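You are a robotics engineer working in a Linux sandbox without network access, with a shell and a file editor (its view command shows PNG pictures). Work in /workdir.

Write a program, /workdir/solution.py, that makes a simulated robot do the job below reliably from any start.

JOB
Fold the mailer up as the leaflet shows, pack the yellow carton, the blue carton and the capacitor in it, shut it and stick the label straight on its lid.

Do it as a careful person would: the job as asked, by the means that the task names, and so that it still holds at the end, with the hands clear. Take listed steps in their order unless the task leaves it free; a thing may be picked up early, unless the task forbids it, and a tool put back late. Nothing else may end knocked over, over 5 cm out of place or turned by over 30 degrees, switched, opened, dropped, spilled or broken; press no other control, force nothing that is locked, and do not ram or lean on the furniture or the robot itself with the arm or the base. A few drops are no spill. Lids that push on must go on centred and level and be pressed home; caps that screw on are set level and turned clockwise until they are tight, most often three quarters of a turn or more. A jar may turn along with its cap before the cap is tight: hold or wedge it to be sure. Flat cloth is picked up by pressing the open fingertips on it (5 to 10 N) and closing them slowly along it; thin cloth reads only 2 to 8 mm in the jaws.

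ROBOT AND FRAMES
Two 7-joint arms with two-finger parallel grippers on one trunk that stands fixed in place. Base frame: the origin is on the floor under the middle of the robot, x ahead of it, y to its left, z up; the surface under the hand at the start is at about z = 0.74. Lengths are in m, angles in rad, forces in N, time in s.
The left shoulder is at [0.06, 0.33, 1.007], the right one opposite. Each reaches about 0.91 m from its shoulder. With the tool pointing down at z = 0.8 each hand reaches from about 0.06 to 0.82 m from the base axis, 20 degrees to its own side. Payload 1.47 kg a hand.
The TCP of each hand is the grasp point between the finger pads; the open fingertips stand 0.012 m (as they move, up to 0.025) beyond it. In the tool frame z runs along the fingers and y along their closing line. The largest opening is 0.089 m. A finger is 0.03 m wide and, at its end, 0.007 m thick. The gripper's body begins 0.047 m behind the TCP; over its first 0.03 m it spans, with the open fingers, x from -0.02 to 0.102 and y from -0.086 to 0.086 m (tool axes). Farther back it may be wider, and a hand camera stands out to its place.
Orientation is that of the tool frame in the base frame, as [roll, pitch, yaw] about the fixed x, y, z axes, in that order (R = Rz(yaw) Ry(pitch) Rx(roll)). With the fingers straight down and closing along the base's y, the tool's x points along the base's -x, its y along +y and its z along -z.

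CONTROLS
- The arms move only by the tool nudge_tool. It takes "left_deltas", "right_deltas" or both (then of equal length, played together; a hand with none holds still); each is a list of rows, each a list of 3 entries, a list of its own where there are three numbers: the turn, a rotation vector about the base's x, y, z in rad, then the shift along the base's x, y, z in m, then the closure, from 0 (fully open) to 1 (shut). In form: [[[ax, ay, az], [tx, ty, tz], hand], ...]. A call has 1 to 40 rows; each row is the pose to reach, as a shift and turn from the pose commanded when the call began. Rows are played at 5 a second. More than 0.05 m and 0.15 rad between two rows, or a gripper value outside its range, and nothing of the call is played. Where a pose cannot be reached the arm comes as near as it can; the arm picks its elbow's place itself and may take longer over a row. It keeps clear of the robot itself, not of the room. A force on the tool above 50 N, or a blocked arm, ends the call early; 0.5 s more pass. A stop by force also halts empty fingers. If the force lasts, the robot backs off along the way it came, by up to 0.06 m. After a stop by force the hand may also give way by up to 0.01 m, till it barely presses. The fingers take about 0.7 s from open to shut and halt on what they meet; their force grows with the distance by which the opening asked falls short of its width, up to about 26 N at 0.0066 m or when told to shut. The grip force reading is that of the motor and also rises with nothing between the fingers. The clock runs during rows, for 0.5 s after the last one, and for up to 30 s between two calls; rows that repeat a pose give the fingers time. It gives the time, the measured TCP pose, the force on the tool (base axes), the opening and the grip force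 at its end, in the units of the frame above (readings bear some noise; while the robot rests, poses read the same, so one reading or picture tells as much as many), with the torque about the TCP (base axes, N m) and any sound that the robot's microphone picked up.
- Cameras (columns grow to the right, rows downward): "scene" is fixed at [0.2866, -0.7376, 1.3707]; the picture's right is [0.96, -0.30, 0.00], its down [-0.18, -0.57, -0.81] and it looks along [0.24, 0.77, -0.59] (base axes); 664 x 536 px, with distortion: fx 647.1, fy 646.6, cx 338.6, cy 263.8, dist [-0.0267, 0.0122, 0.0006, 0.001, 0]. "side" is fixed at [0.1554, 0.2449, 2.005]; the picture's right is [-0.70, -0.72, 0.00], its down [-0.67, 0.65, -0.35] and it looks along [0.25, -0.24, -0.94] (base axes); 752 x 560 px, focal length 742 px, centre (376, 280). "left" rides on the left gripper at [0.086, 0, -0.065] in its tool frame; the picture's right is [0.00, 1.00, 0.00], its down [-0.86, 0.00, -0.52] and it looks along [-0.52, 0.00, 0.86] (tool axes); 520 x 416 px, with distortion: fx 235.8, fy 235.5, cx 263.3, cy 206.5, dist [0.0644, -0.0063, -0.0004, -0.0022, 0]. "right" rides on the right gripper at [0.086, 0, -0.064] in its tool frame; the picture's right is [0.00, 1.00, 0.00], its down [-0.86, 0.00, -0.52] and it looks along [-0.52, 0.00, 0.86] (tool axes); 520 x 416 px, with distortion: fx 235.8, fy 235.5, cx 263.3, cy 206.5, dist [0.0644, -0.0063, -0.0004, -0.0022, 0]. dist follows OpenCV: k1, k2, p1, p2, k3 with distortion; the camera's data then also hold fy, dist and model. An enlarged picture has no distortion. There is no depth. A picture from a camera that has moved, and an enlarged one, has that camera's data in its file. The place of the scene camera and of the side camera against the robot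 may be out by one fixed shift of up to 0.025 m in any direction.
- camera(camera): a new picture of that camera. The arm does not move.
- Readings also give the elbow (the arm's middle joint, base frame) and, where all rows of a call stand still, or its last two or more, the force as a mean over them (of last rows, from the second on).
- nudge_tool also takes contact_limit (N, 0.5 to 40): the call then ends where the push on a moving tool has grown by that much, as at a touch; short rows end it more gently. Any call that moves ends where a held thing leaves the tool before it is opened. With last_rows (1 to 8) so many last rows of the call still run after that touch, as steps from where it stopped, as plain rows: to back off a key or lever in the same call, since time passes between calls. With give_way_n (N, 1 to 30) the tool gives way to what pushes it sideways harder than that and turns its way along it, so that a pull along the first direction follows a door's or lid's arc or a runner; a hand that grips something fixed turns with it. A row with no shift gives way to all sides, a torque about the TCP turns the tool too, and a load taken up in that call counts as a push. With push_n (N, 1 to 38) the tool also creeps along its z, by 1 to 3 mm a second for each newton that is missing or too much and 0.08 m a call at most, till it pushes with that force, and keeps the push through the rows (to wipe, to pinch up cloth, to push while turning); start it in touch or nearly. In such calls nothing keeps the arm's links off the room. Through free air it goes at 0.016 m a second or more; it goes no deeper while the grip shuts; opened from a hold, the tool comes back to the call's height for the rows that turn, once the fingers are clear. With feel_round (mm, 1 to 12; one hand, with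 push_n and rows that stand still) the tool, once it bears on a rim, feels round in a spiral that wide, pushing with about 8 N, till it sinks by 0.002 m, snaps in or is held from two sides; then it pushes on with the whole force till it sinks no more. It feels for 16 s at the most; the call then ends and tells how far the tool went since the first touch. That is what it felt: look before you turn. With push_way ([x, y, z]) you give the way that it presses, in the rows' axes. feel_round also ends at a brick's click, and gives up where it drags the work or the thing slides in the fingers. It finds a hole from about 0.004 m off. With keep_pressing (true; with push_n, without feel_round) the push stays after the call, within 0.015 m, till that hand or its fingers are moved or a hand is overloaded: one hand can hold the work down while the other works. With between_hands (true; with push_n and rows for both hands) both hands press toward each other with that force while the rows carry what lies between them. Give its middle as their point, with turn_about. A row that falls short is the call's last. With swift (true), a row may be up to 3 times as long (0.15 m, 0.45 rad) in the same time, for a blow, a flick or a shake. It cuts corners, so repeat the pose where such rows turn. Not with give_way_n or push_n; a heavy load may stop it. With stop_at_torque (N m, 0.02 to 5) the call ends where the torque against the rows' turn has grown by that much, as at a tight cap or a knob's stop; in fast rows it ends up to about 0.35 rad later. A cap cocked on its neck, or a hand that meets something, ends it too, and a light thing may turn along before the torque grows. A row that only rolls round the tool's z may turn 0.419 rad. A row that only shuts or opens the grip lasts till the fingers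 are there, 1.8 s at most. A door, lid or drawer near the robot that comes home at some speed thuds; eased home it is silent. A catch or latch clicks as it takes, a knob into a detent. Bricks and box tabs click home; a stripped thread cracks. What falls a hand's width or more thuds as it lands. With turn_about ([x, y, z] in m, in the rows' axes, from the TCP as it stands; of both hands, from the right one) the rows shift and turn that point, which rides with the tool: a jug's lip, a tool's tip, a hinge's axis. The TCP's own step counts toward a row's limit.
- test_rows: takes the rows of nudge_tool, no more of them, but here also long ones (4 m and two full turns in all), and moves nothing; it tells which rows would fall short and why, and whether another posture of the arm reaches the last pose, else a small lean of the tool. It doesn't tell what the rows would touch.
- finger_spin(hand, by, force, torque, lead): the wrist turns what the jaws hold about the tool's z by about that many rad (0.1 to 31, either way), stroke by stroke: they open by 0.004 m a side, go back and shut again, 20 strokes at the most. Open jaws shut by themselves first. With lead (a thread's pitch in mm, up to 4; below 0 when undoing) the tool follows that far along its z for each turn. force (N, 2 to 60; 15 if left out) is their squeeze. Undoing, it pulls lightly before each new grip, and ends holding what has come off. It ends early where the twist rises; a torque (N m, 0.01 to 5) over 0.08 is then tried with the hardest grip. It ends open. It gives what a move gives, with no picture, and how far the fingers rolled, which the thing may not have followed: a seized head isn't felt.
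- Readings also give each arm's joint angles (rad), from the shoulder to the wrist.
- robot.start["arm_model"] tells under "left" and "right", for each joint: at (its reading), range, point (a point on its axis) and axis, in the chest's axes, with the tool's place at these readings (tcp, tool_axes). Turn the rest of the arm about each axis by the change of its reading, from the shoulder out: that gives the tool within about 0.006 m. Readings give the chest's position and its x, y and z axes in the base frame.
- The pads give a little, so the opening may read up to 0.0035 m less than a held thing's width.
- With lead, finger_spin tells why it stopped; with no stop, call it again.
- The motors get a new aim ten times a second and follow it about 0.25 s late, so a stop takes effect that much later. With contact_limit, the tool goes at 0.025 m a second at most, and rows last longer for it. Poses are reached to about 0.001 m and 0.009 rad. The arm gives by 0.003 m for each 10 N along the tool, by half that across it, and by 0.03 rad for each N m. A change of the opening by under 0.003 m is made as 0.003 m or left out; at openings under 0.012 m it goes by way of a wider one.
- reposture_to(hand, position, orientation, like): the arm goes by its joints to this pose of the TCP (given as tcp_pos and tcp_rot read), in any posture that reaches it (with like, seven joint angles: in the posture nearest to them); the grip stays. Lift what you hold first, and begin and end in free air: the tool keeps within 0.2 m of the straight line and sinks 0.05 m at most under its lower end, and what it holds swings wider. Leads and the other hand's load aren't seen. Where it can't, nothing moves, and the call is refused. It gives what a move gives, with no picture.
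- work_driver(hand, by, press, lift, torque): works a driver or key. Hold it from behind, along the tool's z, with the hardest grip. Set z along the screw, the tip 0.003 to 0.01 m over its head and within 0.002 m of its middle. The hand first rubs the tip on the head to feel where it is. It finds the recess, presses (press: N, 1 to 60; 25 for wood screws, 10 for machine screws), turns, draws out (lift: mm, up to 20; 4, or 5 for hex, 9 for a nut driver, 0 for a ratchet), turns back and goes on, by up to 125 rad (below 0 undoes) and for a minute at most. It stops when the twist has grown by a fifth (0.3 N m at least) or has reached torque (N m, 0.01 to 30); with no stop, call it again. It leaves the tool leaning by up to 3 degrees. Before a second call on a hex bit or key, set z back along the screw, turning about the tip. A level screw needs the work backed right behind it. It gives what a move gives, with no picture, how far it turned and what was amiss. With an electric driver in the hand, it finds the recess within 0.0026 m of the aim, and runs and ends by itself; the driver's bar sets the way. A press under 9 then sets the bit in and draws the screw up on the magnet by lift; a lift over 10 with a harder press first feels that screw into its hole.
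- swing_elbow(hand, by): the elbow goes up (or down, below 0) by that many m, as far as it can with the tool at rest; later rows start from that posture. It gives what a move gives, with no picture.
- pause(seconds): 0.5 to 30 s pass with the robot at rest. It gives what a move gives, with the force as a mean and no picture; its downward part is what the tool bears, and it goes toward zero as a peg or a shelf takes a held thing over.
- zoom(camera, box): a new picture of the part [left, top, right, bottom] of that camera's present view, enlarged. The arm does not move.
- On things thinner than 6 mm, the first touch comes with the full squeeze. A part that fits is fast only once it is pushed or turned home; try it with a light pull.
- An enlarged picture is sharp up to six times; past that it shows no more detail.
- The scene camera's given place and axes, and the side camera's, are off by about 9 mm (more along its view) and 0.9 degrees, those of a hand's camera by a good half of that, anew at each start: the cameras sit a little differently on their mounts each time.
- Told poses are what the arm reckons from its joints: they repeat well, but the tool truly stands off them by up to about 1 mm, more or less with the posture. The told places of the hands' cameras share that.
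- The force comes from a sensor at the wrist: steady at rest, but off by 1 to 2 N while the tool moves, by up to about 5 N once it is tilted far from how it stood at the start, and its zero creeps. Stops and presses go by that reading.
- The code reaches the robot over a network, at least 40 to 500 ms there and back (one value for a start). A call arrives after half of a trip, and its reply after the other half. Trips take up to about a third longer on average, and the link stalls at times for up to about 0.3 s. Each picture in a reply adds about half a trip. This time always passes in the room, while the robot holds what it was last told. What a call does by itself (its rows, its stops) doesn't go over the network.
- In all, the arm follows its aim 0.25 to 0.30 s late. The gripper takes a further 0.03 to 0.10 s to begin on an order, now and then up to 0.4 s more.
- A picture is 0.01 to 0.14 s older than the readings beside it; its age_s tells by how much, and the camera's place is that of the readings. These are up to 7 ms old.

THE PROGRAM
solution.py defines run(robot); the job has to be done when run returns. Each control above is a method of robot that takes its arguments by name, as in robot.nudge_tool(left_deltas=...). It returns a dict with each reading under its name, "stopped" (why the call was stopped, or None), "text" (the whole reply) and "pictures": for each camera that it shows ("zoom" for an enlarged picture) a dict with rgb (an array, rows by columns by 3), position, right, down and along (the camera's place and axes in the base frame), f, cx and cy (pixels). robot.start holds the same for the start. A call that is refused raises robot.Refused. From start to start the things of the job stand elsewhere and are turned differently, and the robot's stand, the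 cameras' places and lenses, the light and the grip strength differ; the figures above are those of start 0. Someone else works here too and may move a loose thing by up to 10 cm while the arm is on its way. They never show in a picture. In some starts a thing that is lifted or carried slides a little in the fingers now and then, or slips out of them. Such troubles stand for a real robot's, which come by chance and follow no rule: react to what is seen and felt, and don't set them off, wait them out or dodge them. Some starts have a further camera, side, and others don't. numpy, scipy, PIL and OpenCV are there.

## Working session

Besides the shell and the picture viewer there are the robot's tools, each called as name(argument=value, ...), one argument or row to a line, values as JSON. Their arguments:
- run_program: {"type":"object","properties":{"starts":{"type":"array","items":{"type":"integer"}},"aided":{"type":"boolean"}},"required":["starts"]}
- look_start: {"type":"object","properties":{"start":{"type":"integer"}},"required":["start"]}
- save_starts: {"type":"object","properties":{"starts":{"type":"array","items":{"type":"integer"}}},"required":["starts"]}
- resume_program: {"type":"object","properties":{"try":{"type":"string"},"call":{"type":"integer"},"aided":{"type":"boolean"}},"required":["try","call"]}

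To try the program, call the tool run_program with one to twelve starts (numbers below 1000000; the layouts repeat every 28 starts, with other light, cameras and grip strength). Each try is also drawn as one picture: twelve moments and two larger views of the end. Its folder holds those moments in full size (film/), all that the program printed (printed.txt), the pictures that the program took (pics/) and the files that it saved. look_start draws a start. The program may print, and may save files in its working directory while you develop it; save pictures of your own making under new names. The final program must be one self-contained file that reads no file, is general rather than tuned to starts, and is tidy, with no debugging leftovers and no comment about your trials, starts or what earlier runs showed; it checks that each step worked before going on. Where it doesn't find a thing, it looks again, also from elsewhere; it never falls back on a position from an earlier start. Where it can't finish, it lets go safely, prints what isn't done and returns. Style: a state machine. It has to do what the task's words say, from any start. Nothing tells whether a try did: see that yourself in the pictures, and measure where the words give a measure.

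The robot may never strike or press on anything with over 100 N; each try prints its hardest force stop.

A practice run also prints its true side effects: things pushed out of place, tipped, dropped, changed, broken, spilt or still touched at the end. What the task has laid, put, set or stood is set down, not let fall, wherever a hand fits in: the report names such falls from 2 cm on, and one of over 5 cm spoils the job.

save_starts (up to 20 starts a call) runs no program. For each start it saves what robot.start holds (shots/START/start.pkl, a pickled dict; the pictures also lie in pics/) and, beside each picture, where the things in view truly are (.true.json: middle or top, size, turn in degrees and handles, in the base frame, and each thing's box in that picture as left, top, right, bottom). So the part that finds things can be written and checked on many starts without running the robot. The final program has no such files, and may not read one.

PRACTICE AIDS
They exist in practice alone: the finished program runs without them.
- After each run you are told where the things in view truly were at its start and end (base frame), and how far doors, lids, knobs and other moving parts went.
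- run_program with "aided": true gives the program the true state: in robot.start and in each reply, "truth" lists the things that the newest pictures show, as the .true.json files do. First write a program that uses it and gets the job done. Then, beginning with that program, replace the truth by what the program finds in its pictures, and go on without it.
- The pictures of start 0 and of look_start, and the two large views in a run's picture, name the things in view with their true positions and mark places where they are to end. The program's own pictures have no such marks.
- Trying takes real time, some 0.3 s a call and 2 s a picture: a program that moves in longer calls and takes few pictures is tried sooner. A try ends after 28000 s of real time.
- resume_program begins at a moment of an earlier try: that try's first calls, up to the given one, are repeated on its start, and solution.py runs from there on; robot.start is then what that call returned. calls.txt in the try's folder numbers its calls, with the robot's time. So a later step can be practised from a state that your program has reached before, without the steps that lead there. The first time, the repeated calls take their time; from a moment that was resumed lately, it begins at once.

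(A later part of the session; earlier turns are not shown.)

```bash
cd /workdir && sed -n 1,470p dev/job.py
```

```text
# ---------------------------------------------------------------- the job
FLOOR = Frame(0, 0, 0)
# Each state: what it achieves, the method that does it, and that method's arguments.
STATES = {
    'survey': ('find the things on the table', 'survey'),
    'align': ('lay the blank out in front of the robot', 'align'),
    'crease': ('raise the front and the back wall off the table', 'start_creases'),
    'lid': ('raise the lid off the table', 'raise_lid'),
    'back': ('fold the back wall up', 'fold_back'),
    'front': ('fold the front wall up', 'fold_front'),
    'right ears': ('fold the right ears in', 'fold_ears', 'right'),
    'left ears': ('fold the left ears in', 'fold_ears', 'left'),
    'left side': ('raise the left side', 'raise_side', 'left'),
    'left lock': ('roll the left side wall in', 'roll_side', 'left'),
    'right side': ('raise the right side', 'raise_side', 'right'),
    'right lock': ('roll the right side wall in', 'roll_side', 'right'),
    'yellow': ('pack the yellow carton', 'pack', 'yellow carton', -47.5),
    'blue': ('pack the blue carton', 'pack', 'blue carton', 45.0),
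    'capacitor': ('pack the capacitor', 'pack', 'capacitor', -2.0),
    'contents': ('see that all three things lie in the mailer', 'check_contents'),
    'right wing': ('fold the right wing in', 'fold_wing', 'right'),
    'left wing': ('fold the left wing in', 'fold_wing', 'left'),
    'tuck': ('fold the tuck flap in', 'fold_tuck'),
    'shut': ('shut the lid', 'shut_lid'),
    'peel': ('take the label off its feeder', 'peel_label'),
    'stick': ('stick the label straight on the lid', 'stick_label'),
    'smooth': ('press the label down', 'smooth_label'),
    'inspect': ('see the lid shut and the label straight on it', 'inspect')}
TRIES = 6
# How far from the mailer's middle the items may reach without meeting a wing or the tuck flap.
ROOM_INSIDE = 71.0, 46.0


class Job:
    def __init__(self, robot):
        self.robot = robot
        self.arms = Arms(robot)
        self.eyes = Eyes(robot, self.arms)
        self.place = Frame(470, 0, -90)
        self.mailer = self.table = self.label = self.hold = None
        self.items, self.working, self.unsure, self.aside = {}, (), False, {}

    def run(self, state='survey'):
        order, failures = list(STATES), dict.fromkeys(STATES, 0)
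        while state:
            try:
                self.enter(state)
                state = dict(zip(order, order[1:])).get(state)
            except (Setback, self.robot.Refused) as trouble:
                print(f'{state}: {trouble}')
                failures[state] += 1
                self.withdraw()
                if failures[state] >= TRIES:
                    print('Not done:', '; '.join(STATES[name][0] for name in order[order.index(state):]))
                    return
                state = getattr(trouble, 'redo', None) or state
        print('The mailer is folded, packed, shut and labelled.')

    def enter(self, state):
        _, method, *arguments = STATES[state]
        if self.unsure and state != 'survey':
            self.look({name: self.mailer.angles[name] for name in self.working})
        self.working, self.unsure, self.aside = (), False, {}
        getattr(self, method)(*arguments)

    # ------------------------------------------------------------ getting about
    def resting(self, hand, spin, gap=0.0):
        at = self.place.world((SIDES[hand] * (230 + self.aside.get(hand, 0)), -80, 260))
        return Pose(at, easy_spin(hand, spin, at), gap=gap)

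    def waiting(self, hand):
        """Where a hand goes when it has nothing to do. With the label in it, it stays turned as it is."""
        now = self.arms.aim[hand]
        if self.hold == (hand, 'label'):
            return now.but(at=self.place.world((200, 40, 240)))
        return self.resting(hand, now.spin)

    def way_to(self, hand, path):
        """A path, reached by way of the hand's resting place, where the wrist rolls."""
        return [self.resting(hand, pose.spin, path[0].gap) for pose in (self.arms.aim[hand], path[0])] + path

    def loitering(self, busy):
        """Paths that take the other hands, if they are in free air, to their resting places."""
        return {hand: [self.waiting(hand)] for hand, now in self.arms.aim.items() if hand not in busy
                and now.at[2] > TABLE_Z + 200 and np.linalg.norm(now.at - self.waiting(hand).at) > 40}

    def set_elbow(self, hand, spin, elbow):
        self.rest(hand, *self.loitering([hand]))
        self.arms.reposture(hand, self.resting(hand, spin), elbow)

    def travel(self, paths, **options):
        """From free air along the given paths."""
        for hand, path in paths.items():
            if self.arms.awkward(hand, 0):
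                self.set_elbow(hand, path[0].spin, 0)
        ways = {hand: self.way_to(hand, path) for hand, path in paths.items()}
        self.arms.move({**self.loitering(paths), **ways}, **options)

    def approach(self, hand, path, work=(), elbow=0, **options):
        """From free air along a path, with the elbow placed so that the arm also gets through the poses of its work."""
        arms, misses = self.arms, {}
        if SIDES[hand] * (path[-1].spin - heading(hand, path[-1].at)) > 122:
            elbow = 1
        arms.move(self.loitering([hand]))
        for side in dict.fromkeys((elbow, 0, 1, -1)):
            if misses or arms.awkward(hand, side):
                self.set_elbow(hand, path[0].spin, side)
            misses[side] = arms.misses(hand, self.way_to(hand, [*path, *work]))
            if not misses[side]:
                break
        if min(misses, key=misses.get) != side:
            self.set_elbow(hand, path[0].spin, min(misses, key=misses.get))
        arms.move({hand: self.way_to(hand, path)}, **options)

    def view_from(self, poses):
        self.travel({hand: [within_reach(hand, pose)] for hand, pose in poses.items()}, leeway=60)

    def rest(self, *hands):
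        poses = {hand: self.waiting(hand) for hand in hands}
        try:
            self.arms.move(poses)
        except OutOfReach:
            for hand, pose in poses.items():
                self.arms.reposture(hand, pose)

    def rise(self, hand):
        pose = self.arms.aim[hand]
        self.arms.move({hand: within_reach(hand, pose.moved(UP * max(TABLE_Z + 240 - pose.at[2], 0)))}, leeway=40)

    def along(self, u, v, z):
        return self.mailer.frame.axes @ (u, v, z)

    def back_out(self, hand):
        """Let go of whatever is between the fingers, draw them out lengthwise and go up."""
        arms = self.arms
        arms.ease(hand)
        pose = arms.aim[hand]
        if arms.gap(hand) > pose.gap + 1.2:
            pose = pose.but(gap=min(arms.gap(hand) + (10 if arms.gap(hand) > 20 else 30), FULL_GAP))
            arms.move({hand: pose})
        if pose.at[2] < TABLE_Z + 230:
            try:
                arms.move({hand: pose.moved(-45 * pose.axes[:, 2])}, leeway=20)
            except OutOfReach:
                arms.move({hand: arms.aim[hand].moved(UP * 45).but(lean=(0, 0))}, leeway=20)
            self.rise(hand)
        self.rest(hand)

    def withdraw(self):
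        """Take both hands away from the work after a setback, the holding one last. Only the label is not let go."""
        for hand in sorted(HANDS, key=lambda h: bool(self.hold) and h == self.hold[0]):
            for _ in range(3):
                try:
                    self.back_out(hand)
                    break
                except (Setback, self.robot.Refused):
                    self.arms.resync(hand)
        self.unsure = True
        if self.hold != ('right', 'label') or not self.holds_label():
            self.hold = None

    # ------------------------------------------------------------ holding the mailer
    def release(self):
        if self.hold:
            self.back_out(self.hold[0])
            self.hold = None

    def pin(self, hand, pose, force):
        self.approach(hand, [pose.moved(UP * z) for z in (110, 30, 14, 8, 4, 1.5)])
        self.arms.bear(hand, force)

    def hold_side_panel(self):
        if self.hold != ('right', 'panel'):
            self.release()
            self.hold = 'right', 'panel'
            self.pin('right', pin_pose(self.mailer, 165, 0, AWAY, (15, 0)), 26)

    def hold_rim(self):
        if self.hold != ('right', 'rim'):
            if self.astray():
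                self.hold_wall('right', 'side')
            self.release()
            self.hold = 'right', 'rim'
            self.pin('right', rim_pose(self.mailer), 11)
            self.look()

    def astray(self):
        frame = self.mailer.frame
        return np.linalg.norm(frame.origin - self.place.origin) > 35 or abs(wrap(frame.yaw - self.place.yaw)) > 10

    def hold_wall(self, hand, wall):
        """Grip the front or a side wall, draw the mailer back to its place if it has strayed, and press it down."""
        if self.hold == (hand, wall):
            return
        self.release()
        arms, self.hold = self.arms, (hand, wall)
        pose = wall_pose(self.mailer, hand, wall)
        above = pose.moved(-40 * pose.axes[:, 2])
        self.approach(hand, [within_reach(hand, above.moved(UP * 90)), above, pose])
        arms.move({hand: pose.but(gap=0)})
        check(abs(arms.gap(hand) - (10.5 if wall == 'side' else 3.5)) < 2.5, f'the fingers are not on the {wall} wall')
        if self.astray():
            self.mailer = Mailer(self.place, self.mailer.angles)
            arms.move({hand: wall_pose(self.mailer, hand, wall).but(gap=0)}, step=8, swing=3)
        arms.bear(hand, 12)
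        self.assume({'front': 88})
        self.look(facing=wall == 'front')

    # ------------------------------------------------------------ looking
    def station(self, hand, target, distance, facing):
        s = SIDES[hand]
        tilt, spin = ((s * 8, -20), FACING[hand] - s * 28) if facing else ((s * 38, -12), OUTWARD[hand])
        return self.eyes.aimed(hand, target, self.place.axes[:2, :2] @ tilt, distance, spin + self.place.yaw)

    def look(self, expected=(), slack=4.0, facing=False):
        """Measure the mailer with the free hands' cameras. `expected` guesses at folds that have changed."""
        expected = dict(expected)
        guess = self.mailer.folded(expected)
        hands = [hand for hand in HANDS if not self.hold or hand != self.hold[0]]
        for slack, give in ((slack, 3.0), (30.0, 15.0), (6.0, 8.0), (30.0, 15.0), (6.0, 8.0)):
            flat = guess.angles['back'] < 60
            target = guess.frame.world(MIDDLE if flat else (0, 15, 50))
            self.view_from({hand: self.station(hand, target, 400 if flat else 345, facing) for hand in hands})
            views = [self.eyes.shoot(hand, guess.solids(), 15 + 5 * slack) for hand in hands]
            creases = {**dict.fromkeys(guess.springy(), give), **dict.fromkeys(expected, 30.0)}
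            seen, fit = fit_mailer(views, guess, slack, creases)
            if slack > 20:
                guess = Mailer(seen.frame, guess.angles)
            elif fit.support > 0.5:
                self.mailer = seen
                return seen.angles
        raise Setback('the mailer does not look as it should')

    def assume(self, angles):
        self.mailer = self.mailer.folded(angles)

    def overview(self, stations):
        views = []
        for x, y, z, lean in stations:
            self.arms.move({hand: FLOOR.pose((x, -s * y, z), s * 180, (lean, 0)) for hand, s in SIDES.items()})
            views += [self.eyes.shoot(hand) for hand in HANDS]
        return views

    def look_at_label(self):
        for distance in (210, 340, 210):
            at = self.label.frame.origin
            spin = heading('right', at) - 60
            self.view_from({'right': self.eyes.aimed('right', at, (-8, -8), distance, spin, FULL_GAP)})
            views = [self.eyes.shoot('right', self.label.solids(), 0.45 * distance)]
            label, fit = fit_item(views, 'label', find_label(views)[1], 8)
            if fit.support > 0.6:
                moved, self.label = np.linalg.norm(label.frame.origin - at), label
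                if distance == 210 and moved < 45:
                    return
        raise Setback('the label is not to be seen on its feeder')

    def survey(self):
        for hand, s in SIDES.items():
            self.arms.reposture(hand, FLOOR.pose((380, -s * 200, 350), s * 180, gap=FULL_GAP))
        views = []
        for stations in (((340, 200, 350, 6), (560, 200, 330, -10)), ((420, 330, 380, 0), (520, 110, 380, -8))):
            views += self.overview(stations)
            found = [find_blank(views), find_label(views)] + [find_item(views, name, IN_REACH) for name in ITEMS]
            if min(score for score, _ in found) > 0.35:
                break
        else:
            raise Setback('not all the things of the job are to be seen')
        self.mailer, self.label, *items = (thing for _, thing in found)
        self.view_from({hand: self.eyes.aimed(hand, self.mailer.frame.world(MIDDLE), (-12, -36 * s), 440, -90 * s)
                        for hand, s in SIDES.items()})
        views += [self.eyes.shoot(hand, self.mailer.solids(), 50) for hand in HANDS]
        self.mailer, self.eyes.errors, fit = calibrate(views, self.mailer)
        check(fit.support > 0.75, 'the pictures of the blank disagree')
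        for view in views:
            view.correct(self.eyes.errors[view.hand])
        self.items = {name: fit_item(views[:-2], name, item, 8)[0] for name, item in zip(ITEMS, items)}
        self.look_at_label()
        things = [self.mailer, *self.items.values()]
        nearest = min([self.mailer.frame.world(MIDDLE)[0]] + [item.frame.origin[0] for item in self.items.values()])
        clutter = find_clutter(views[:-2], [solid for thing in things for solid in thing.solids()])
        self.table = Table(find_table_edge(views[:-2], nearest - 15), clutter, self.label)
        self.place = self.table.work_place(self.mailer, list(self.items.values()))

    def search(self, name, hand):
        """Look for an item from high up, at first round where it was, then all over the table."""
        at, s = self.items[name].frame.origin, SIDES[hand]
        for target, radius in ((at, 190), (self.place.world((s * 220, 100, 0)), 900)):
            views = []
            for tilt, spin in (((-18, 0), 130 * s), ((-5, -22 * s), -90 * s)):
                self.view_from({hand: self.eyes.aimed(hand, target, tilt, 370, spin)})
                views.append(self.eyes.shoot(hand))
            score, item = find_item(views, name, IN_REACH & (np.linalg.norm(GRID - at[:2], axis=2) < radius))
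            if score > 0.35:
                self.items[name] = fit_item(views, name, item, 8)[0]
                return
        raise Setback(f'the {name} is not to be seen')

    # ------------------------------------------------------------ moving items
    def others(self, name):
        return [item for other, item in self.items.items() if other != name]

    def tall_room(self):
        tall = [solid[:, :2] for solid in self.mailer.solids() if solid[:, 2].max() > TABLE_Z + 40]
        return distance_to(cells_of(tall, (0, 0, 0)))

    def fetch(self, name, for_packing, shallow=False):
        """Take hold of an item. Gives the hand, and whether the item can go into the mailer like that."""
        hands = HANDS
        for _ in range(5):
            believed = self.items[name]
            grasps = {h: self.table.grasp(h, believed, self.others(name), self.tall_room(), for_packing) for h in hands}
            across = {h: lack(SIDES[h] * self.place.local(believed.frame.origin)[0], 0) for h in hands}
            hand = min(hands, key=lambda h: grasps[h][0] + 0.25 * across[h])
            (_, pose, packable), hands, self.aside = grasps[hand], [hand], {OTHER[hand]: min(across[hand], 200)}
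            near = pose.moved(-82 * pose.axes[:, 2])
            onward = [pose, pose.moved(UP * 27)]
            if for_packing and packable:
                onward += self.way_inside(hand, pose, 0, 10)
            self.approach(hand, [within_reach(hand, near.moved(UP * 155)), near], onward, leeway=25)
            self.items[name], fit = fit_item([self.eyes.shoot(hand, believed.solids(), 45)], name, believed, 8)
            shift = (self.items[name].frame.origin - believed.frame.origin)[:2]
            swing = wrap(self.items[name].frame.yaw - believed.frame.yaw)
            if fit.support > 0.35 and np.linalg.norm(shift) < 14 and abs(swing) < 15:
                break
            self.rise(hand)
            if fit.support <= 0.35:
                self.search(name, hand)
        else:
            raise Setback(f'the {name} is not where it is expected')
        width, pose = pose.gap - 16, pose.turned(UP * swing, pose.at).moved([*shift, 2.5 * shallow])
        self.arms.move({hand: pose.moved(UP * 32)}, step=18)
        check(not self.arms.move({hand: pose}, step=5, contact_limit=8), f'a finger has met something at the {name}')
        self.arms.move({hand: pose.but(gap=width - 7)})
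        check(abs(self.arms.gap(hand) - width + 1) < 4, f'the {name} is not between the fingers')
        return hand, packable

    def put_down(self, name, hand, goal, way_in=()):
        """Carry the item low over the table and along `way_in`, and set it down. If stopped, put it back."""
        arms, item, start, width = self.arms, self.items[name], self.arms.aim[hand], self.arms.gap(hand)
        lifted = start.moved(UP * 27)
        way = [lifted, *self.table.carry_way(hand, lifted, [*way_in, goal][0], self.tall_room()), *way_in]
        try:
            arms.move({hand: way}, carrying=True, step=24)
            check(abs(arms.gap(hand) - width) < 4, f'the {name} has slipped')
            arms.move({hand: goal}, step=5, contact_limit=5)
            check(arms.aim[hand].at[2] < goal.at[2] + 12, f'something is in the way of the {name}')
        except Setback:
            if abs(arms.gap(hand) - width) < 4:
                passed = np.argmin([np.linalg.norm(pose.at - arms.aim[hand].at) for pose in way])
                arms.move({hand: way[passed::-1]}, carrying=True, step=24)
                arms.move({hand: start}, step=5, contact_limit=5)
            raise
        finally:
            end = arms.aim[hand]
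            self.items[name] = self.lying(name, *end.at[:2], item.frame.yaw + end.spin - start.spin)
        arms.move({hand: end.but(gap=width + 6)})
        arms.move({hand: arms.aim[hand].moved(UP * 32)}, step=12)

    def lying(self, name, x, y, yaw):
        on_card = lookup(cells_of([solid[:, :2] for solid in self.mailer.solids()], (0, 0, 0)), np.array([x, y]))
        return Item(Frame(x, y, yaw, TABLE_Z + CARD * on_card), ITEMS[name])

    def set_aside(self, name, hand, taken, near):
        pose = self.arms.aim[hand]
        spot = self.table.parking_place(hand, taken, self.others(name), near)
        down = pose.but(at=np.r_[spot[:2], TABLE_Z + pose.at[2] - self.items[name].frame.origin[2] + 0.5])
        self.put_down(name, hand, down)
        self.rise(hand)

    def way_inside(self, hand, grasp, u, height):
        """Poses that take an item, held at this height, over a side wall and down to the mailer's floor."""
        s, lean = SIDES[hand], np.linalg.norm(grasp.lean)
        v = 0.7 * lean - 10
        return [self.mailer.frame.pose(np.add(at, UP * height), FACING[hand], (0, -lean), grasp.gap)
                for at in ((s * 175, v - 12, 27), (s * 150, v - 8, 80), (u, v, 80), (u, v, 68), (u, v, CARD + 0.5))]

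    def put_in(self, name, u):
        """Carry an item over a side wall and set it down on the mailer's floor."""
        hand, packable = self.fetch(name, True, shallow=abs(u) < 23)
        s, frame, pose = SIDES[hand], self.mailer.frame, self.arms.aim[hand]
        if not packable:
            taken = cells_of([rectangle(360, 260, 0, 30)], frame_values(frame))
            self.set_aside(name, hand, taken, frame.world((s * 250, 0, 0)))
            raise Setback(f'the {name} has to be taken anew')
        *way_in, goal = self.way_inside(hand, pose, u, pose.at[2] - self.items[name].frame.origin[2])
        self.put_down(name, hand, goal, way_in)
        return hand

    def reach_in(self, hand, path, **options):
        """Take the shut fingers into the mailer and along a path of points in its frame."""
        poses = [self.mailer.frame.pose(at, FACING[hand], (0, -6 - max(at[1], 0))) for at in path]
        if self.arms.aim[hand].at[2] > TABLE_Z + 100:
            self.approach(hand, [poses[0].moved(self.along(0, -25, 180))], poses)
        self.arms.move({hand: poses[0].moved(UP * 28)}, step=15)
        check(not self.arms.move({hand: poses[0]}, step=5, contact_limit=6), 'the fingers find no room in the mailer')
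        self.arms.move({hand: poses}, step=6, **options)
        self.arms.resync(hand)
        self.arms.move({hand: poses[-1].moved(UP * 30)}, step=15)

    def shift_item(self, name, hand, goal):
        """Push an item toward a side wall, which also squares it. Any other way, draw it by its top."""
        frame, item = self.mailer.frame, self.items[name]
        corners = frame.local(item.solids()[0])
        (u, v, _), way = corners.mean(0), np.sign(goal)
        if abs(goal) > 23 and way * (goal - u) > -2 and np.abs(corners[:, 1]).max() < ROOM_INSIDE[1]:
            start, end = u - way * (np.ptp(corners[:, 0]) / 2 + 14), goal - way * (min(item.size[:2]) / 2 + 6.5)
            self.reach_in(hand, [(a, np.clip(v - 2, -20, 6), 14) for a in (start, end, end - 5 * way)])
        else:
            top, v, near = CARD + item.size[2] + 4, 0.0, np.clip(v, -20, 6) - v
            path = [(u, corners[:, 1].mean() + near, top)] * 6 + [(goal, near, top)]
            self.reach_in(hand, path, push_n=3, push_way=[0, 0, -1])
        self.items[name] = self.lying(name, *frame.world((goal, v, 0))[:2], item.frame.yaw)

    def look_inside(self, name, hand):
        """Measure an item that is believed to lie in the mailer. Gives its corners in the mailer's frame."""
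        frame, item = self.mailer.frame, self.items[name]
        if self.arms.aim[hand].at[2] < TABLE_Z + 200:
            self.arms.move({hand: self.arms.aim[hand].moved(self.along(0, -15, 60))})
            self.rise(hand)
        tilt, spin = self.along(SIDES[hand] * 8, -5, 0)[:2], OUTWARD[hand] + frame.yaw
        self.view_from({hand: self.eyes.aimed(hand, frame.world((0, -8, 10)), tilt, 330, spin, FULL_GAP)})
        views = [self.eyes.shoot(hand, self.mailer.solids()[:1], 70)]
        self.items[name], fit = fit_item(views, name, item, 8)
        if fit.support < 0.3:
            self.search(name, hand)
        return frame.local(self.items[name].solids()[0])

    def pack(self, name, goal):
        """Set an item down between the side walls, where the hand fits in, and push it on to its place."""
        self.release()
        hand, half = 'left', min(ITEMS[name][:2]) / 2
        if self.near_mailer(name, 60):
            self.look_inside(name, hand)
        if not self.near_mailer(name, 0):
            hand = self.put_in(name, np.clip(goal, -23, 23))
            if abs(goal) > 23:
                self.shift_item(name, hand, goal)
        for _ in range(4):
            corners = self.look_inside(name, hand)
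            check(self.near_mailer(name, 0), f'the {name} is not in the mailer')
            leaves_room = abs(goal) < 23 or (np.sign(goal) * corners[:, 0]).min() > abs(goal) - half - 4
            if leaves_room and (np.abs(corners[:, :2]) < ROOM_INSIDE).all():
                return
            self.shift_item(name, hand, goal)
        raise Setback(f'the {name} lies in the way')

    def check_contents(self):
        self.look()
        for state in ('yellow', 'blue', 'capacitor'):
            name = STATES[state][2]
            corners = self.look_inside(name, 'left')
            inside = (np.abs(corners[:, :2]) < np.add(ROOM_INSIDE, 2)).all()
            check(inside, f'the {name} does not lie well inside', redo=state)

    def near_mailer(self, name, margin):
        u, v, _ = self.mailer.frame.local(self.items[name].frame.origin)
        return abs(u) < HALF_U + margin and abs(v) < HALF_V + margin

    # ------------------------------------------------------------ laying out
    def drag(self, stroke):
        """Press both hands on the blank and draw them along their paths. Gives the number of the last pose reached."""
        arms = self.arms
        self.travel({hand: [within_reach(hand, path[0].moved(UP * 150)), path[0].moved(UP * 25), path[0].moved(UP * 3)]
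                     for hand, path in stroke.items()})
        arms.attempt({hand: [pose.moved(UP * 3) for pose in path[:1] * 6 + path] for hand, path in stroke.items()},
                     step=20, dwell=2, push_n=9, push_way=[0, 0, -1])
        last = np.argmin(sum(np.linalg.norm([pose.at - arms.aim[hand].at for pose in path], axis=1)
                             for hand, path in stroke.items()))
```

```bash
cd /workdir && cat dev/motion.py
```

```text
"""Folds a mailer, packs three things in it, shuts it and sticks a label on its lid.

The job is a state machine (STATES and Job, at the end). Before it come the means that it uses:
moving the arms, a model of the mailer, finding things with the hands' cameras, planning the room
on the table, and the hands' poses for each fold.
"""
import re

import cv2
import numpy as np
from scipy.spatial.transform import Rotation

# Lengths are in mm and angles in degrees; metres and radians appear only at the robot's interface.
HANDS = ('left', 'right')
SIDES = {'left': -1, 'right': 1}
OTHER = {'left': 'right', 'right': 'left'}
TABLE_Z = 740.0
FULL_GAP = 89.0
UP = np.array([0.0, 0.0, 1.0])
LEFT_TOOL, TOUCHED = 'left the tool', 'as much as was asked'


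def sin(a):
    return np.sin(np.radians(a))


def cos(a):
    return np.cos(np.radians(a))


def wrap(a):
    return (a + 180.0) % 360.0 - 180.0


def unit(v):
    v = np.asarray(v, float)
    return v / np.linalg.norm(v)


def level(bearing):
    """The horizontal unit vector with this bearing."""
    return np.array([cos(bearing), sin(bearing)])


def turn(vector):
    """Rotation matrix of a rotation vector in degrees."""
    return cv2.Rodrigues(np.radians(np.asarray(vector, float)))[0]


def yaw_matrix(a):
    return np.array([[cos(a), -sin(a), 0.0], [sin(a), cos(a), 0.0], [0.0, 0.0, 1.0]])


def tip_reach(gap):
    """How far the fingertips stand beyond the TCP at this opening."""
    return np.sqrt(55.0 ** 2 - (gap / 2 - 9.0) ** 2) - 29.9


def spin_and_lean(axes, near):
    """Splits a hand's orientation into its lean and the spin that lies closest to `near`."""
    back = -axes[:, 2]
    lean = back[:2] / max(np.hypot(*back[:2]), 1e-9) * np.degrees(np.arccos(np.clip(back[2], -1, 1)))
    upright = turn([lean[1], -lean[0], 0]) @ axes
    return near + wrap(np.degrees(np.arctan2(upright[1, 0], upright[0, 0])) - near), lean


class Pose:
    """A hand's pose: where its working point is, how it is turned and how far it is open.

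    spin is the bearing of the hand's camera and is not wrapped, so that it also tells which way
    round the wrist has to roll. lean is the tilt of the hand's body, as a horizontal vector.
    point is the working point in tool axes, from the middle between the fingertips.
    """

    def __init__(self, at, spin, lean=(0, 0), gap=0.0, point=(0, 0, 0)):
        self.at = np.array(at, float)
        self.spin = float(spin)
        self.lean = np.array(lean, float)
        self.gap = float(gap)
        self.point = np.array(point, float)

    @property
    def axes(self):
        return turn([-self.lean[1], self.lean[0], 0]) @ yaw_matrix(self.spin) @ np.diag([1.0, -1.0, -1.0])

    @property
    def tcp(self):
        return self.at - self.axes @ (self.point + UP * tip_reach(self.gap))

    def but(self, **changes):
        return Pose(**{**vars(self), **changes})

    def moved(self, shift):
        return self.but(at=self.at + shift)

    def about(self, point):
        """The same pose, described by another working point."""
        return self.but(at=self.at + self.axes @ (np.asarray(point) - self.point), point=point)

    def turned(self, vector, centre):
        """The pose swung by a rotation vector round a point."""
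        spin, lean = spin_and_lean(turn(vector) @ self.axes, self.spin)
        return self.but(at=centre + turn(vector) @ (self.at - centre), spin=spin, lean=lean)

    def toward(self, other, share):
        return Pose(**{k: v + (getattr(other, k) - v) * share for k, v in vars(self).items()})


class Frame:
    """A frame that lies on the table."""

    def __init__(self, x, y, yaw, z=TABLE_Z):
        self.origin = np.array([x, y, z], float)
        self.yaw = wrap(float(yaw))
        self.axes = yaw_matrix(yaw)

    def world(self, p):
        return self.origin + np.asarray(p, float) @ self.axes.T

    def local(self, p):
        return (np.asarray(p, float) - self.origin) @ self.axes

    def pose(self, at, spin, lean=(0, 0), gap=0.0, point=(0, 0, 0)):
        return Pose(self.world(at), spin + self.yaw, self.axes[:2, :2] @ lean, gap, point)


class Setback(Exception):
    """A step has not gone as it should. `redo` names an earlier state to go back to."""

    def __init__(self, reason, redo=None):
        super().__init__(reason)
        self.redo = redo


class OutOfReach(Setback):
    """An arm does not get to a pose from the posture that it is in."""


def check(condition, complaint, redo=None):
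    if not condition:
        raise Setback(complaint, redo)


def shoulder(hand):
    return np.array([60.0, -330.0 * SIDES[hand], 1007.0])


def heading(hand, point):
    way = point - shoulder(hand)
    return np.degrees(np.arctan2(way[..., 1], way[..., 0]))


def overreach(hand, tip, pointing):
    """By how much a fingertip's place and direction lie beyond what the arm reaches with ease."""
    wrist = tip - 271 * pointing - shoulder(hand)
    along = (wrist * pointing).sum(-1)
    across = np.sqrt(np.maximum((wrist ** 2).sum(-1) - along ** 2, 0))
    return np.maximum(np.hypot(along, across - 76) - 622, 0)


def within_reach(hand, pose):
    """The pose, drawn toward the shoulder if the arm would be stretched there."""
    tip = pose.about((0, 0, 0)).at
    inward = unit((shoulder(hand) - tip) * [1, 1, 0])
    return pose.moved(inward * 1.3 * overreach(hand, tip - 15 * inward, pose.axes[:, 2]))


def easy_spin(hand, spin, at, limit=150.0):
    """The spin nearest to this one that keeps the wrist's roll away from its stops."""
    middle = heading(hand, at)
    return float(np.clip(spin, middle - limit, middle + limit))


class Arms:
    """Moves the two hands through lists of poses and keeps the latest readings."""

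    def __init__(self, robot):
        self.robot = robot
        self.reply = robot.start
        self.aim, self.bearing, self.clicks = {}, {}, 0
        for hand in HANDS:
            self.aim[hand] = self.measured(hand)

    def gap(self, hand):
        return 1000 * self.reply[hand + '_finger_gap']

    def force(self, hand):
        return np.array(self.reply.get(hand + '_mean force', self.reply[hand + '_force']))

    def measured(self, hand):
        axes = Rotation.from_euler('xyz', self.reply[hand + '_tcp_rot']).as_matrix()
        tcp = 1000 * np.array(self.reply[hand + '_tcp_pos'])
        near = heading(hand, tcp) - SIDES[hand] * np.degrees(self.reply[hand + '_joint angles'][6])
        gap = np.clip(self.gap(hand), 0, FULL_GAP)
        return Pose(tcp + axes[:, 2] * tip_reach(gap), *spin_and_lean(axes, near), gap)

    def resync(self, hand):
        """Take the measured pose as the commanded one, keeping the opening that was asked for."""
        old, now = self.aim[hand], self.measured(hand)
        tip = now.tcp + now.axes[:, 2] * tip_reach(old.gap)
        self.aim[hand] = now.but(at=tip, gap=old.gap).about(old.point)

    def awkward(self, hand, elbow):
        """Whether the shoulder has wound itself up, or the elbow is not on the side that is wanted."""
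        swing, raised, twist = np.degrees(self.reply[hand + '_joint angles'][:3])
        return max(abs(swing - 20), abs(twist)) > 105 or elbow != 0 and elbow * sin(raised) * sin(twist) < 0.3

    def reposture(self, hand, pose, elbow=0):
        """Go to a pose with the elbow up (0), out to the side (1) or in toward the chest (-1)."""
        way, s = heading(hand, pose.at), SIDES[hand]
        like = [s * way + 70 * elbow, -15 - 25 * abs(elbow), -55 * elbow, 124, -32 * elbow, 77,
                s * (way - pose.spin) + 28 * elbow]
        try:
            self.reply = self.robot.reposture_to(
                hand=hand, position=(pose.tcp / 1000).tolist(), like=np.radians(like).tolist(),
                orientation=Rotation.from_matrix(pose.axes).as_euler('xyz').tolist())
        except self.robot.Refused:
            return
        self.resync(hand)
        check(not self.reply['stopped'], self.reply['stopped'])

    def rows(self, paths, step, swing):
        here = {hand: self.aim[hand] for hand in paths}
        rows = {hand: [] for hand in paths}
        for k in range(max(map(len, paths.values()))):
            goal = {hand: path[min(k, len(path) - 1)] for hand, path in paths.items()}
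            count = 1
            for hand, b in goal.items():
                a = here[hand] = here[hand].about(b.point)
                angle = abs(b.spin - a.spin) + np.linalg.norm(b.lean - a.lean)
                way = np.linalg.norm(b.at - a.at) + np.radians(angle) * np.linalg.norm(b.tcp - b.at)
                only_rolls = np.linalg.norm(b.tcp - a.tcp) + np.linalg.norm(b.lean - a.lean) < 1e-3
                count = max(count, abs(b.spin - a.spin) / 23 if only_rolls else max(way / step, angle / swing))
            count = int(np.ceil(count - 1e-6))
            for hand, b in goal.items():
                rows[hand] += [here[hand].toward(b, (i + 1) / count) for i in range(count)]
            here = goal
        return rows

    def deltas(self, hand, poses):
        start = self.aim[hand]
        return [[Rotation.from_matrix(p.axes @ start.axes.T).as_rotvec().tolist(),
                 ((p.tcp - start.tcp) / 1000).tolist(), float(np.clip(1 - p.gap / FULL_GAP, 0, 1))] for p in poses]

    def attempt(self, paths, step=36.0, swing=8.0, dwell=1, **options):
        """Play a list of poses for each hand named. Gives the reason of a stop and the rows that are left."""
        rows = self.rows(paths, step, swing)
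        count = max(map(len, rows.values()))
        for k in range(0, count + dwell, 40):
            part = {hand: (r + r[-1:] * dwell)[k:k + 40] for hand, r in rows.items()}
            self.reply = self.robot.nudge_tool(**{h + '_deltas': self.deltas(h, r) for h, r in part.items()}, **options)
            self.aim.update({hand: r[-1] for hand, r in part.items()})
            self.clicks += self.reply['text'].count('click')
            stop = self.reply['stopped'] or ' '.join(re.findall(r'.*short by.*', self.reply['text']))
            if stop:
                row = re.search(r'row (\d+)', stop)
                done = min(k + (int(row.group(1)) if row else 1), count) - 1
                self.aim.update({hand: r[done] for hand, r in rows.items()})
                for hand in HANDS:
                    if hand + ' hand' in stop or self.reply['stopped'] and (hand in paths or LEFT_TOOL not in stop):
                        self.resync(hand)
                return stop, {hand: r[done + (not self.reply['stopped']):] for hand, r in rows.items()}
        return None, {}

    def move(self, paths, carrying=False, leeway=6.0, **options):
        """Move each hand named to a pose or through a list of poses. Tells whether a touch has ended the move.

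        Any other stop is a setback, but for card that slips off an empty hand, or a row short by under `leeway`.
        """
        paths = {hand: path if isinstance(path, list) else [path] for hand, path in paths.items()}
        for _ in range(16):
            if not paths:
                return False
            stop, paths = self.attempt(paths, **options)
            if not stop or TOUCHED in stop:
                return bool(stop)
            if self.reply['stopped'] and (carrying or LEFT_TOOL not in stop):
                self.bearing.clear()
                break
            if any(max(1000 * float(way), 60 * float(angle)) > leeway
                   for way, angle in re.findall(r'short by ([\d.]+) m and ([\d.]+) rad', stop)):
                break
            if not all(paths.values()):
                return False
        raise Setback(stop) if self.reply['stopped'] else OutOfReach(stop)

    def misses(self, hand, poses):
        """How many steps of a path the arm would fall short of, from the posture that it is in."""
        rows = self.rows({hand: poses}, 900, 100)[hand]
        rows = [rows[k] for k in np.unique(np.linspace(0, len(rows) - 1, 40).round().astype(int))]
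        text = self.robot.test_rows(**{hand + '_deltas': self.deltas(hand, rows)})['text']
        return sum(len(numbers.split(',')) for numbers in re.findall(r'fall short: row ([\d, ]+)', text))

    def bear(self, hand, force):
        """Press straight down and keep pressing. The shift makes up for the arm's sideways give."""
        shift = unit((shoulder(hand) - self.aim[hand].at) * [1, 1, 0]) * 0.3 * force
        self.move({hand: self.aim[hand].moved(shift)}, step=1.2, dwell=6,
                  push_n=force, push_way=[0, 0, -1], keep_pressing=True)
        self.bearing[hand] = shift, force

    def ease(self, hand):
        """Take the pressure off without dragging what lies under the hand."""
        if hand in self.bearing:
            shift, force = self.bearing.pop(hand)
            self.move({hand: self.aim[hand].moved(UP * 0.65 * force - shift)}, step=6)
            self.resync(hand)

    def wait(self, seconds):
        self.reply = self.robot.pause(seconds=seconds)
```

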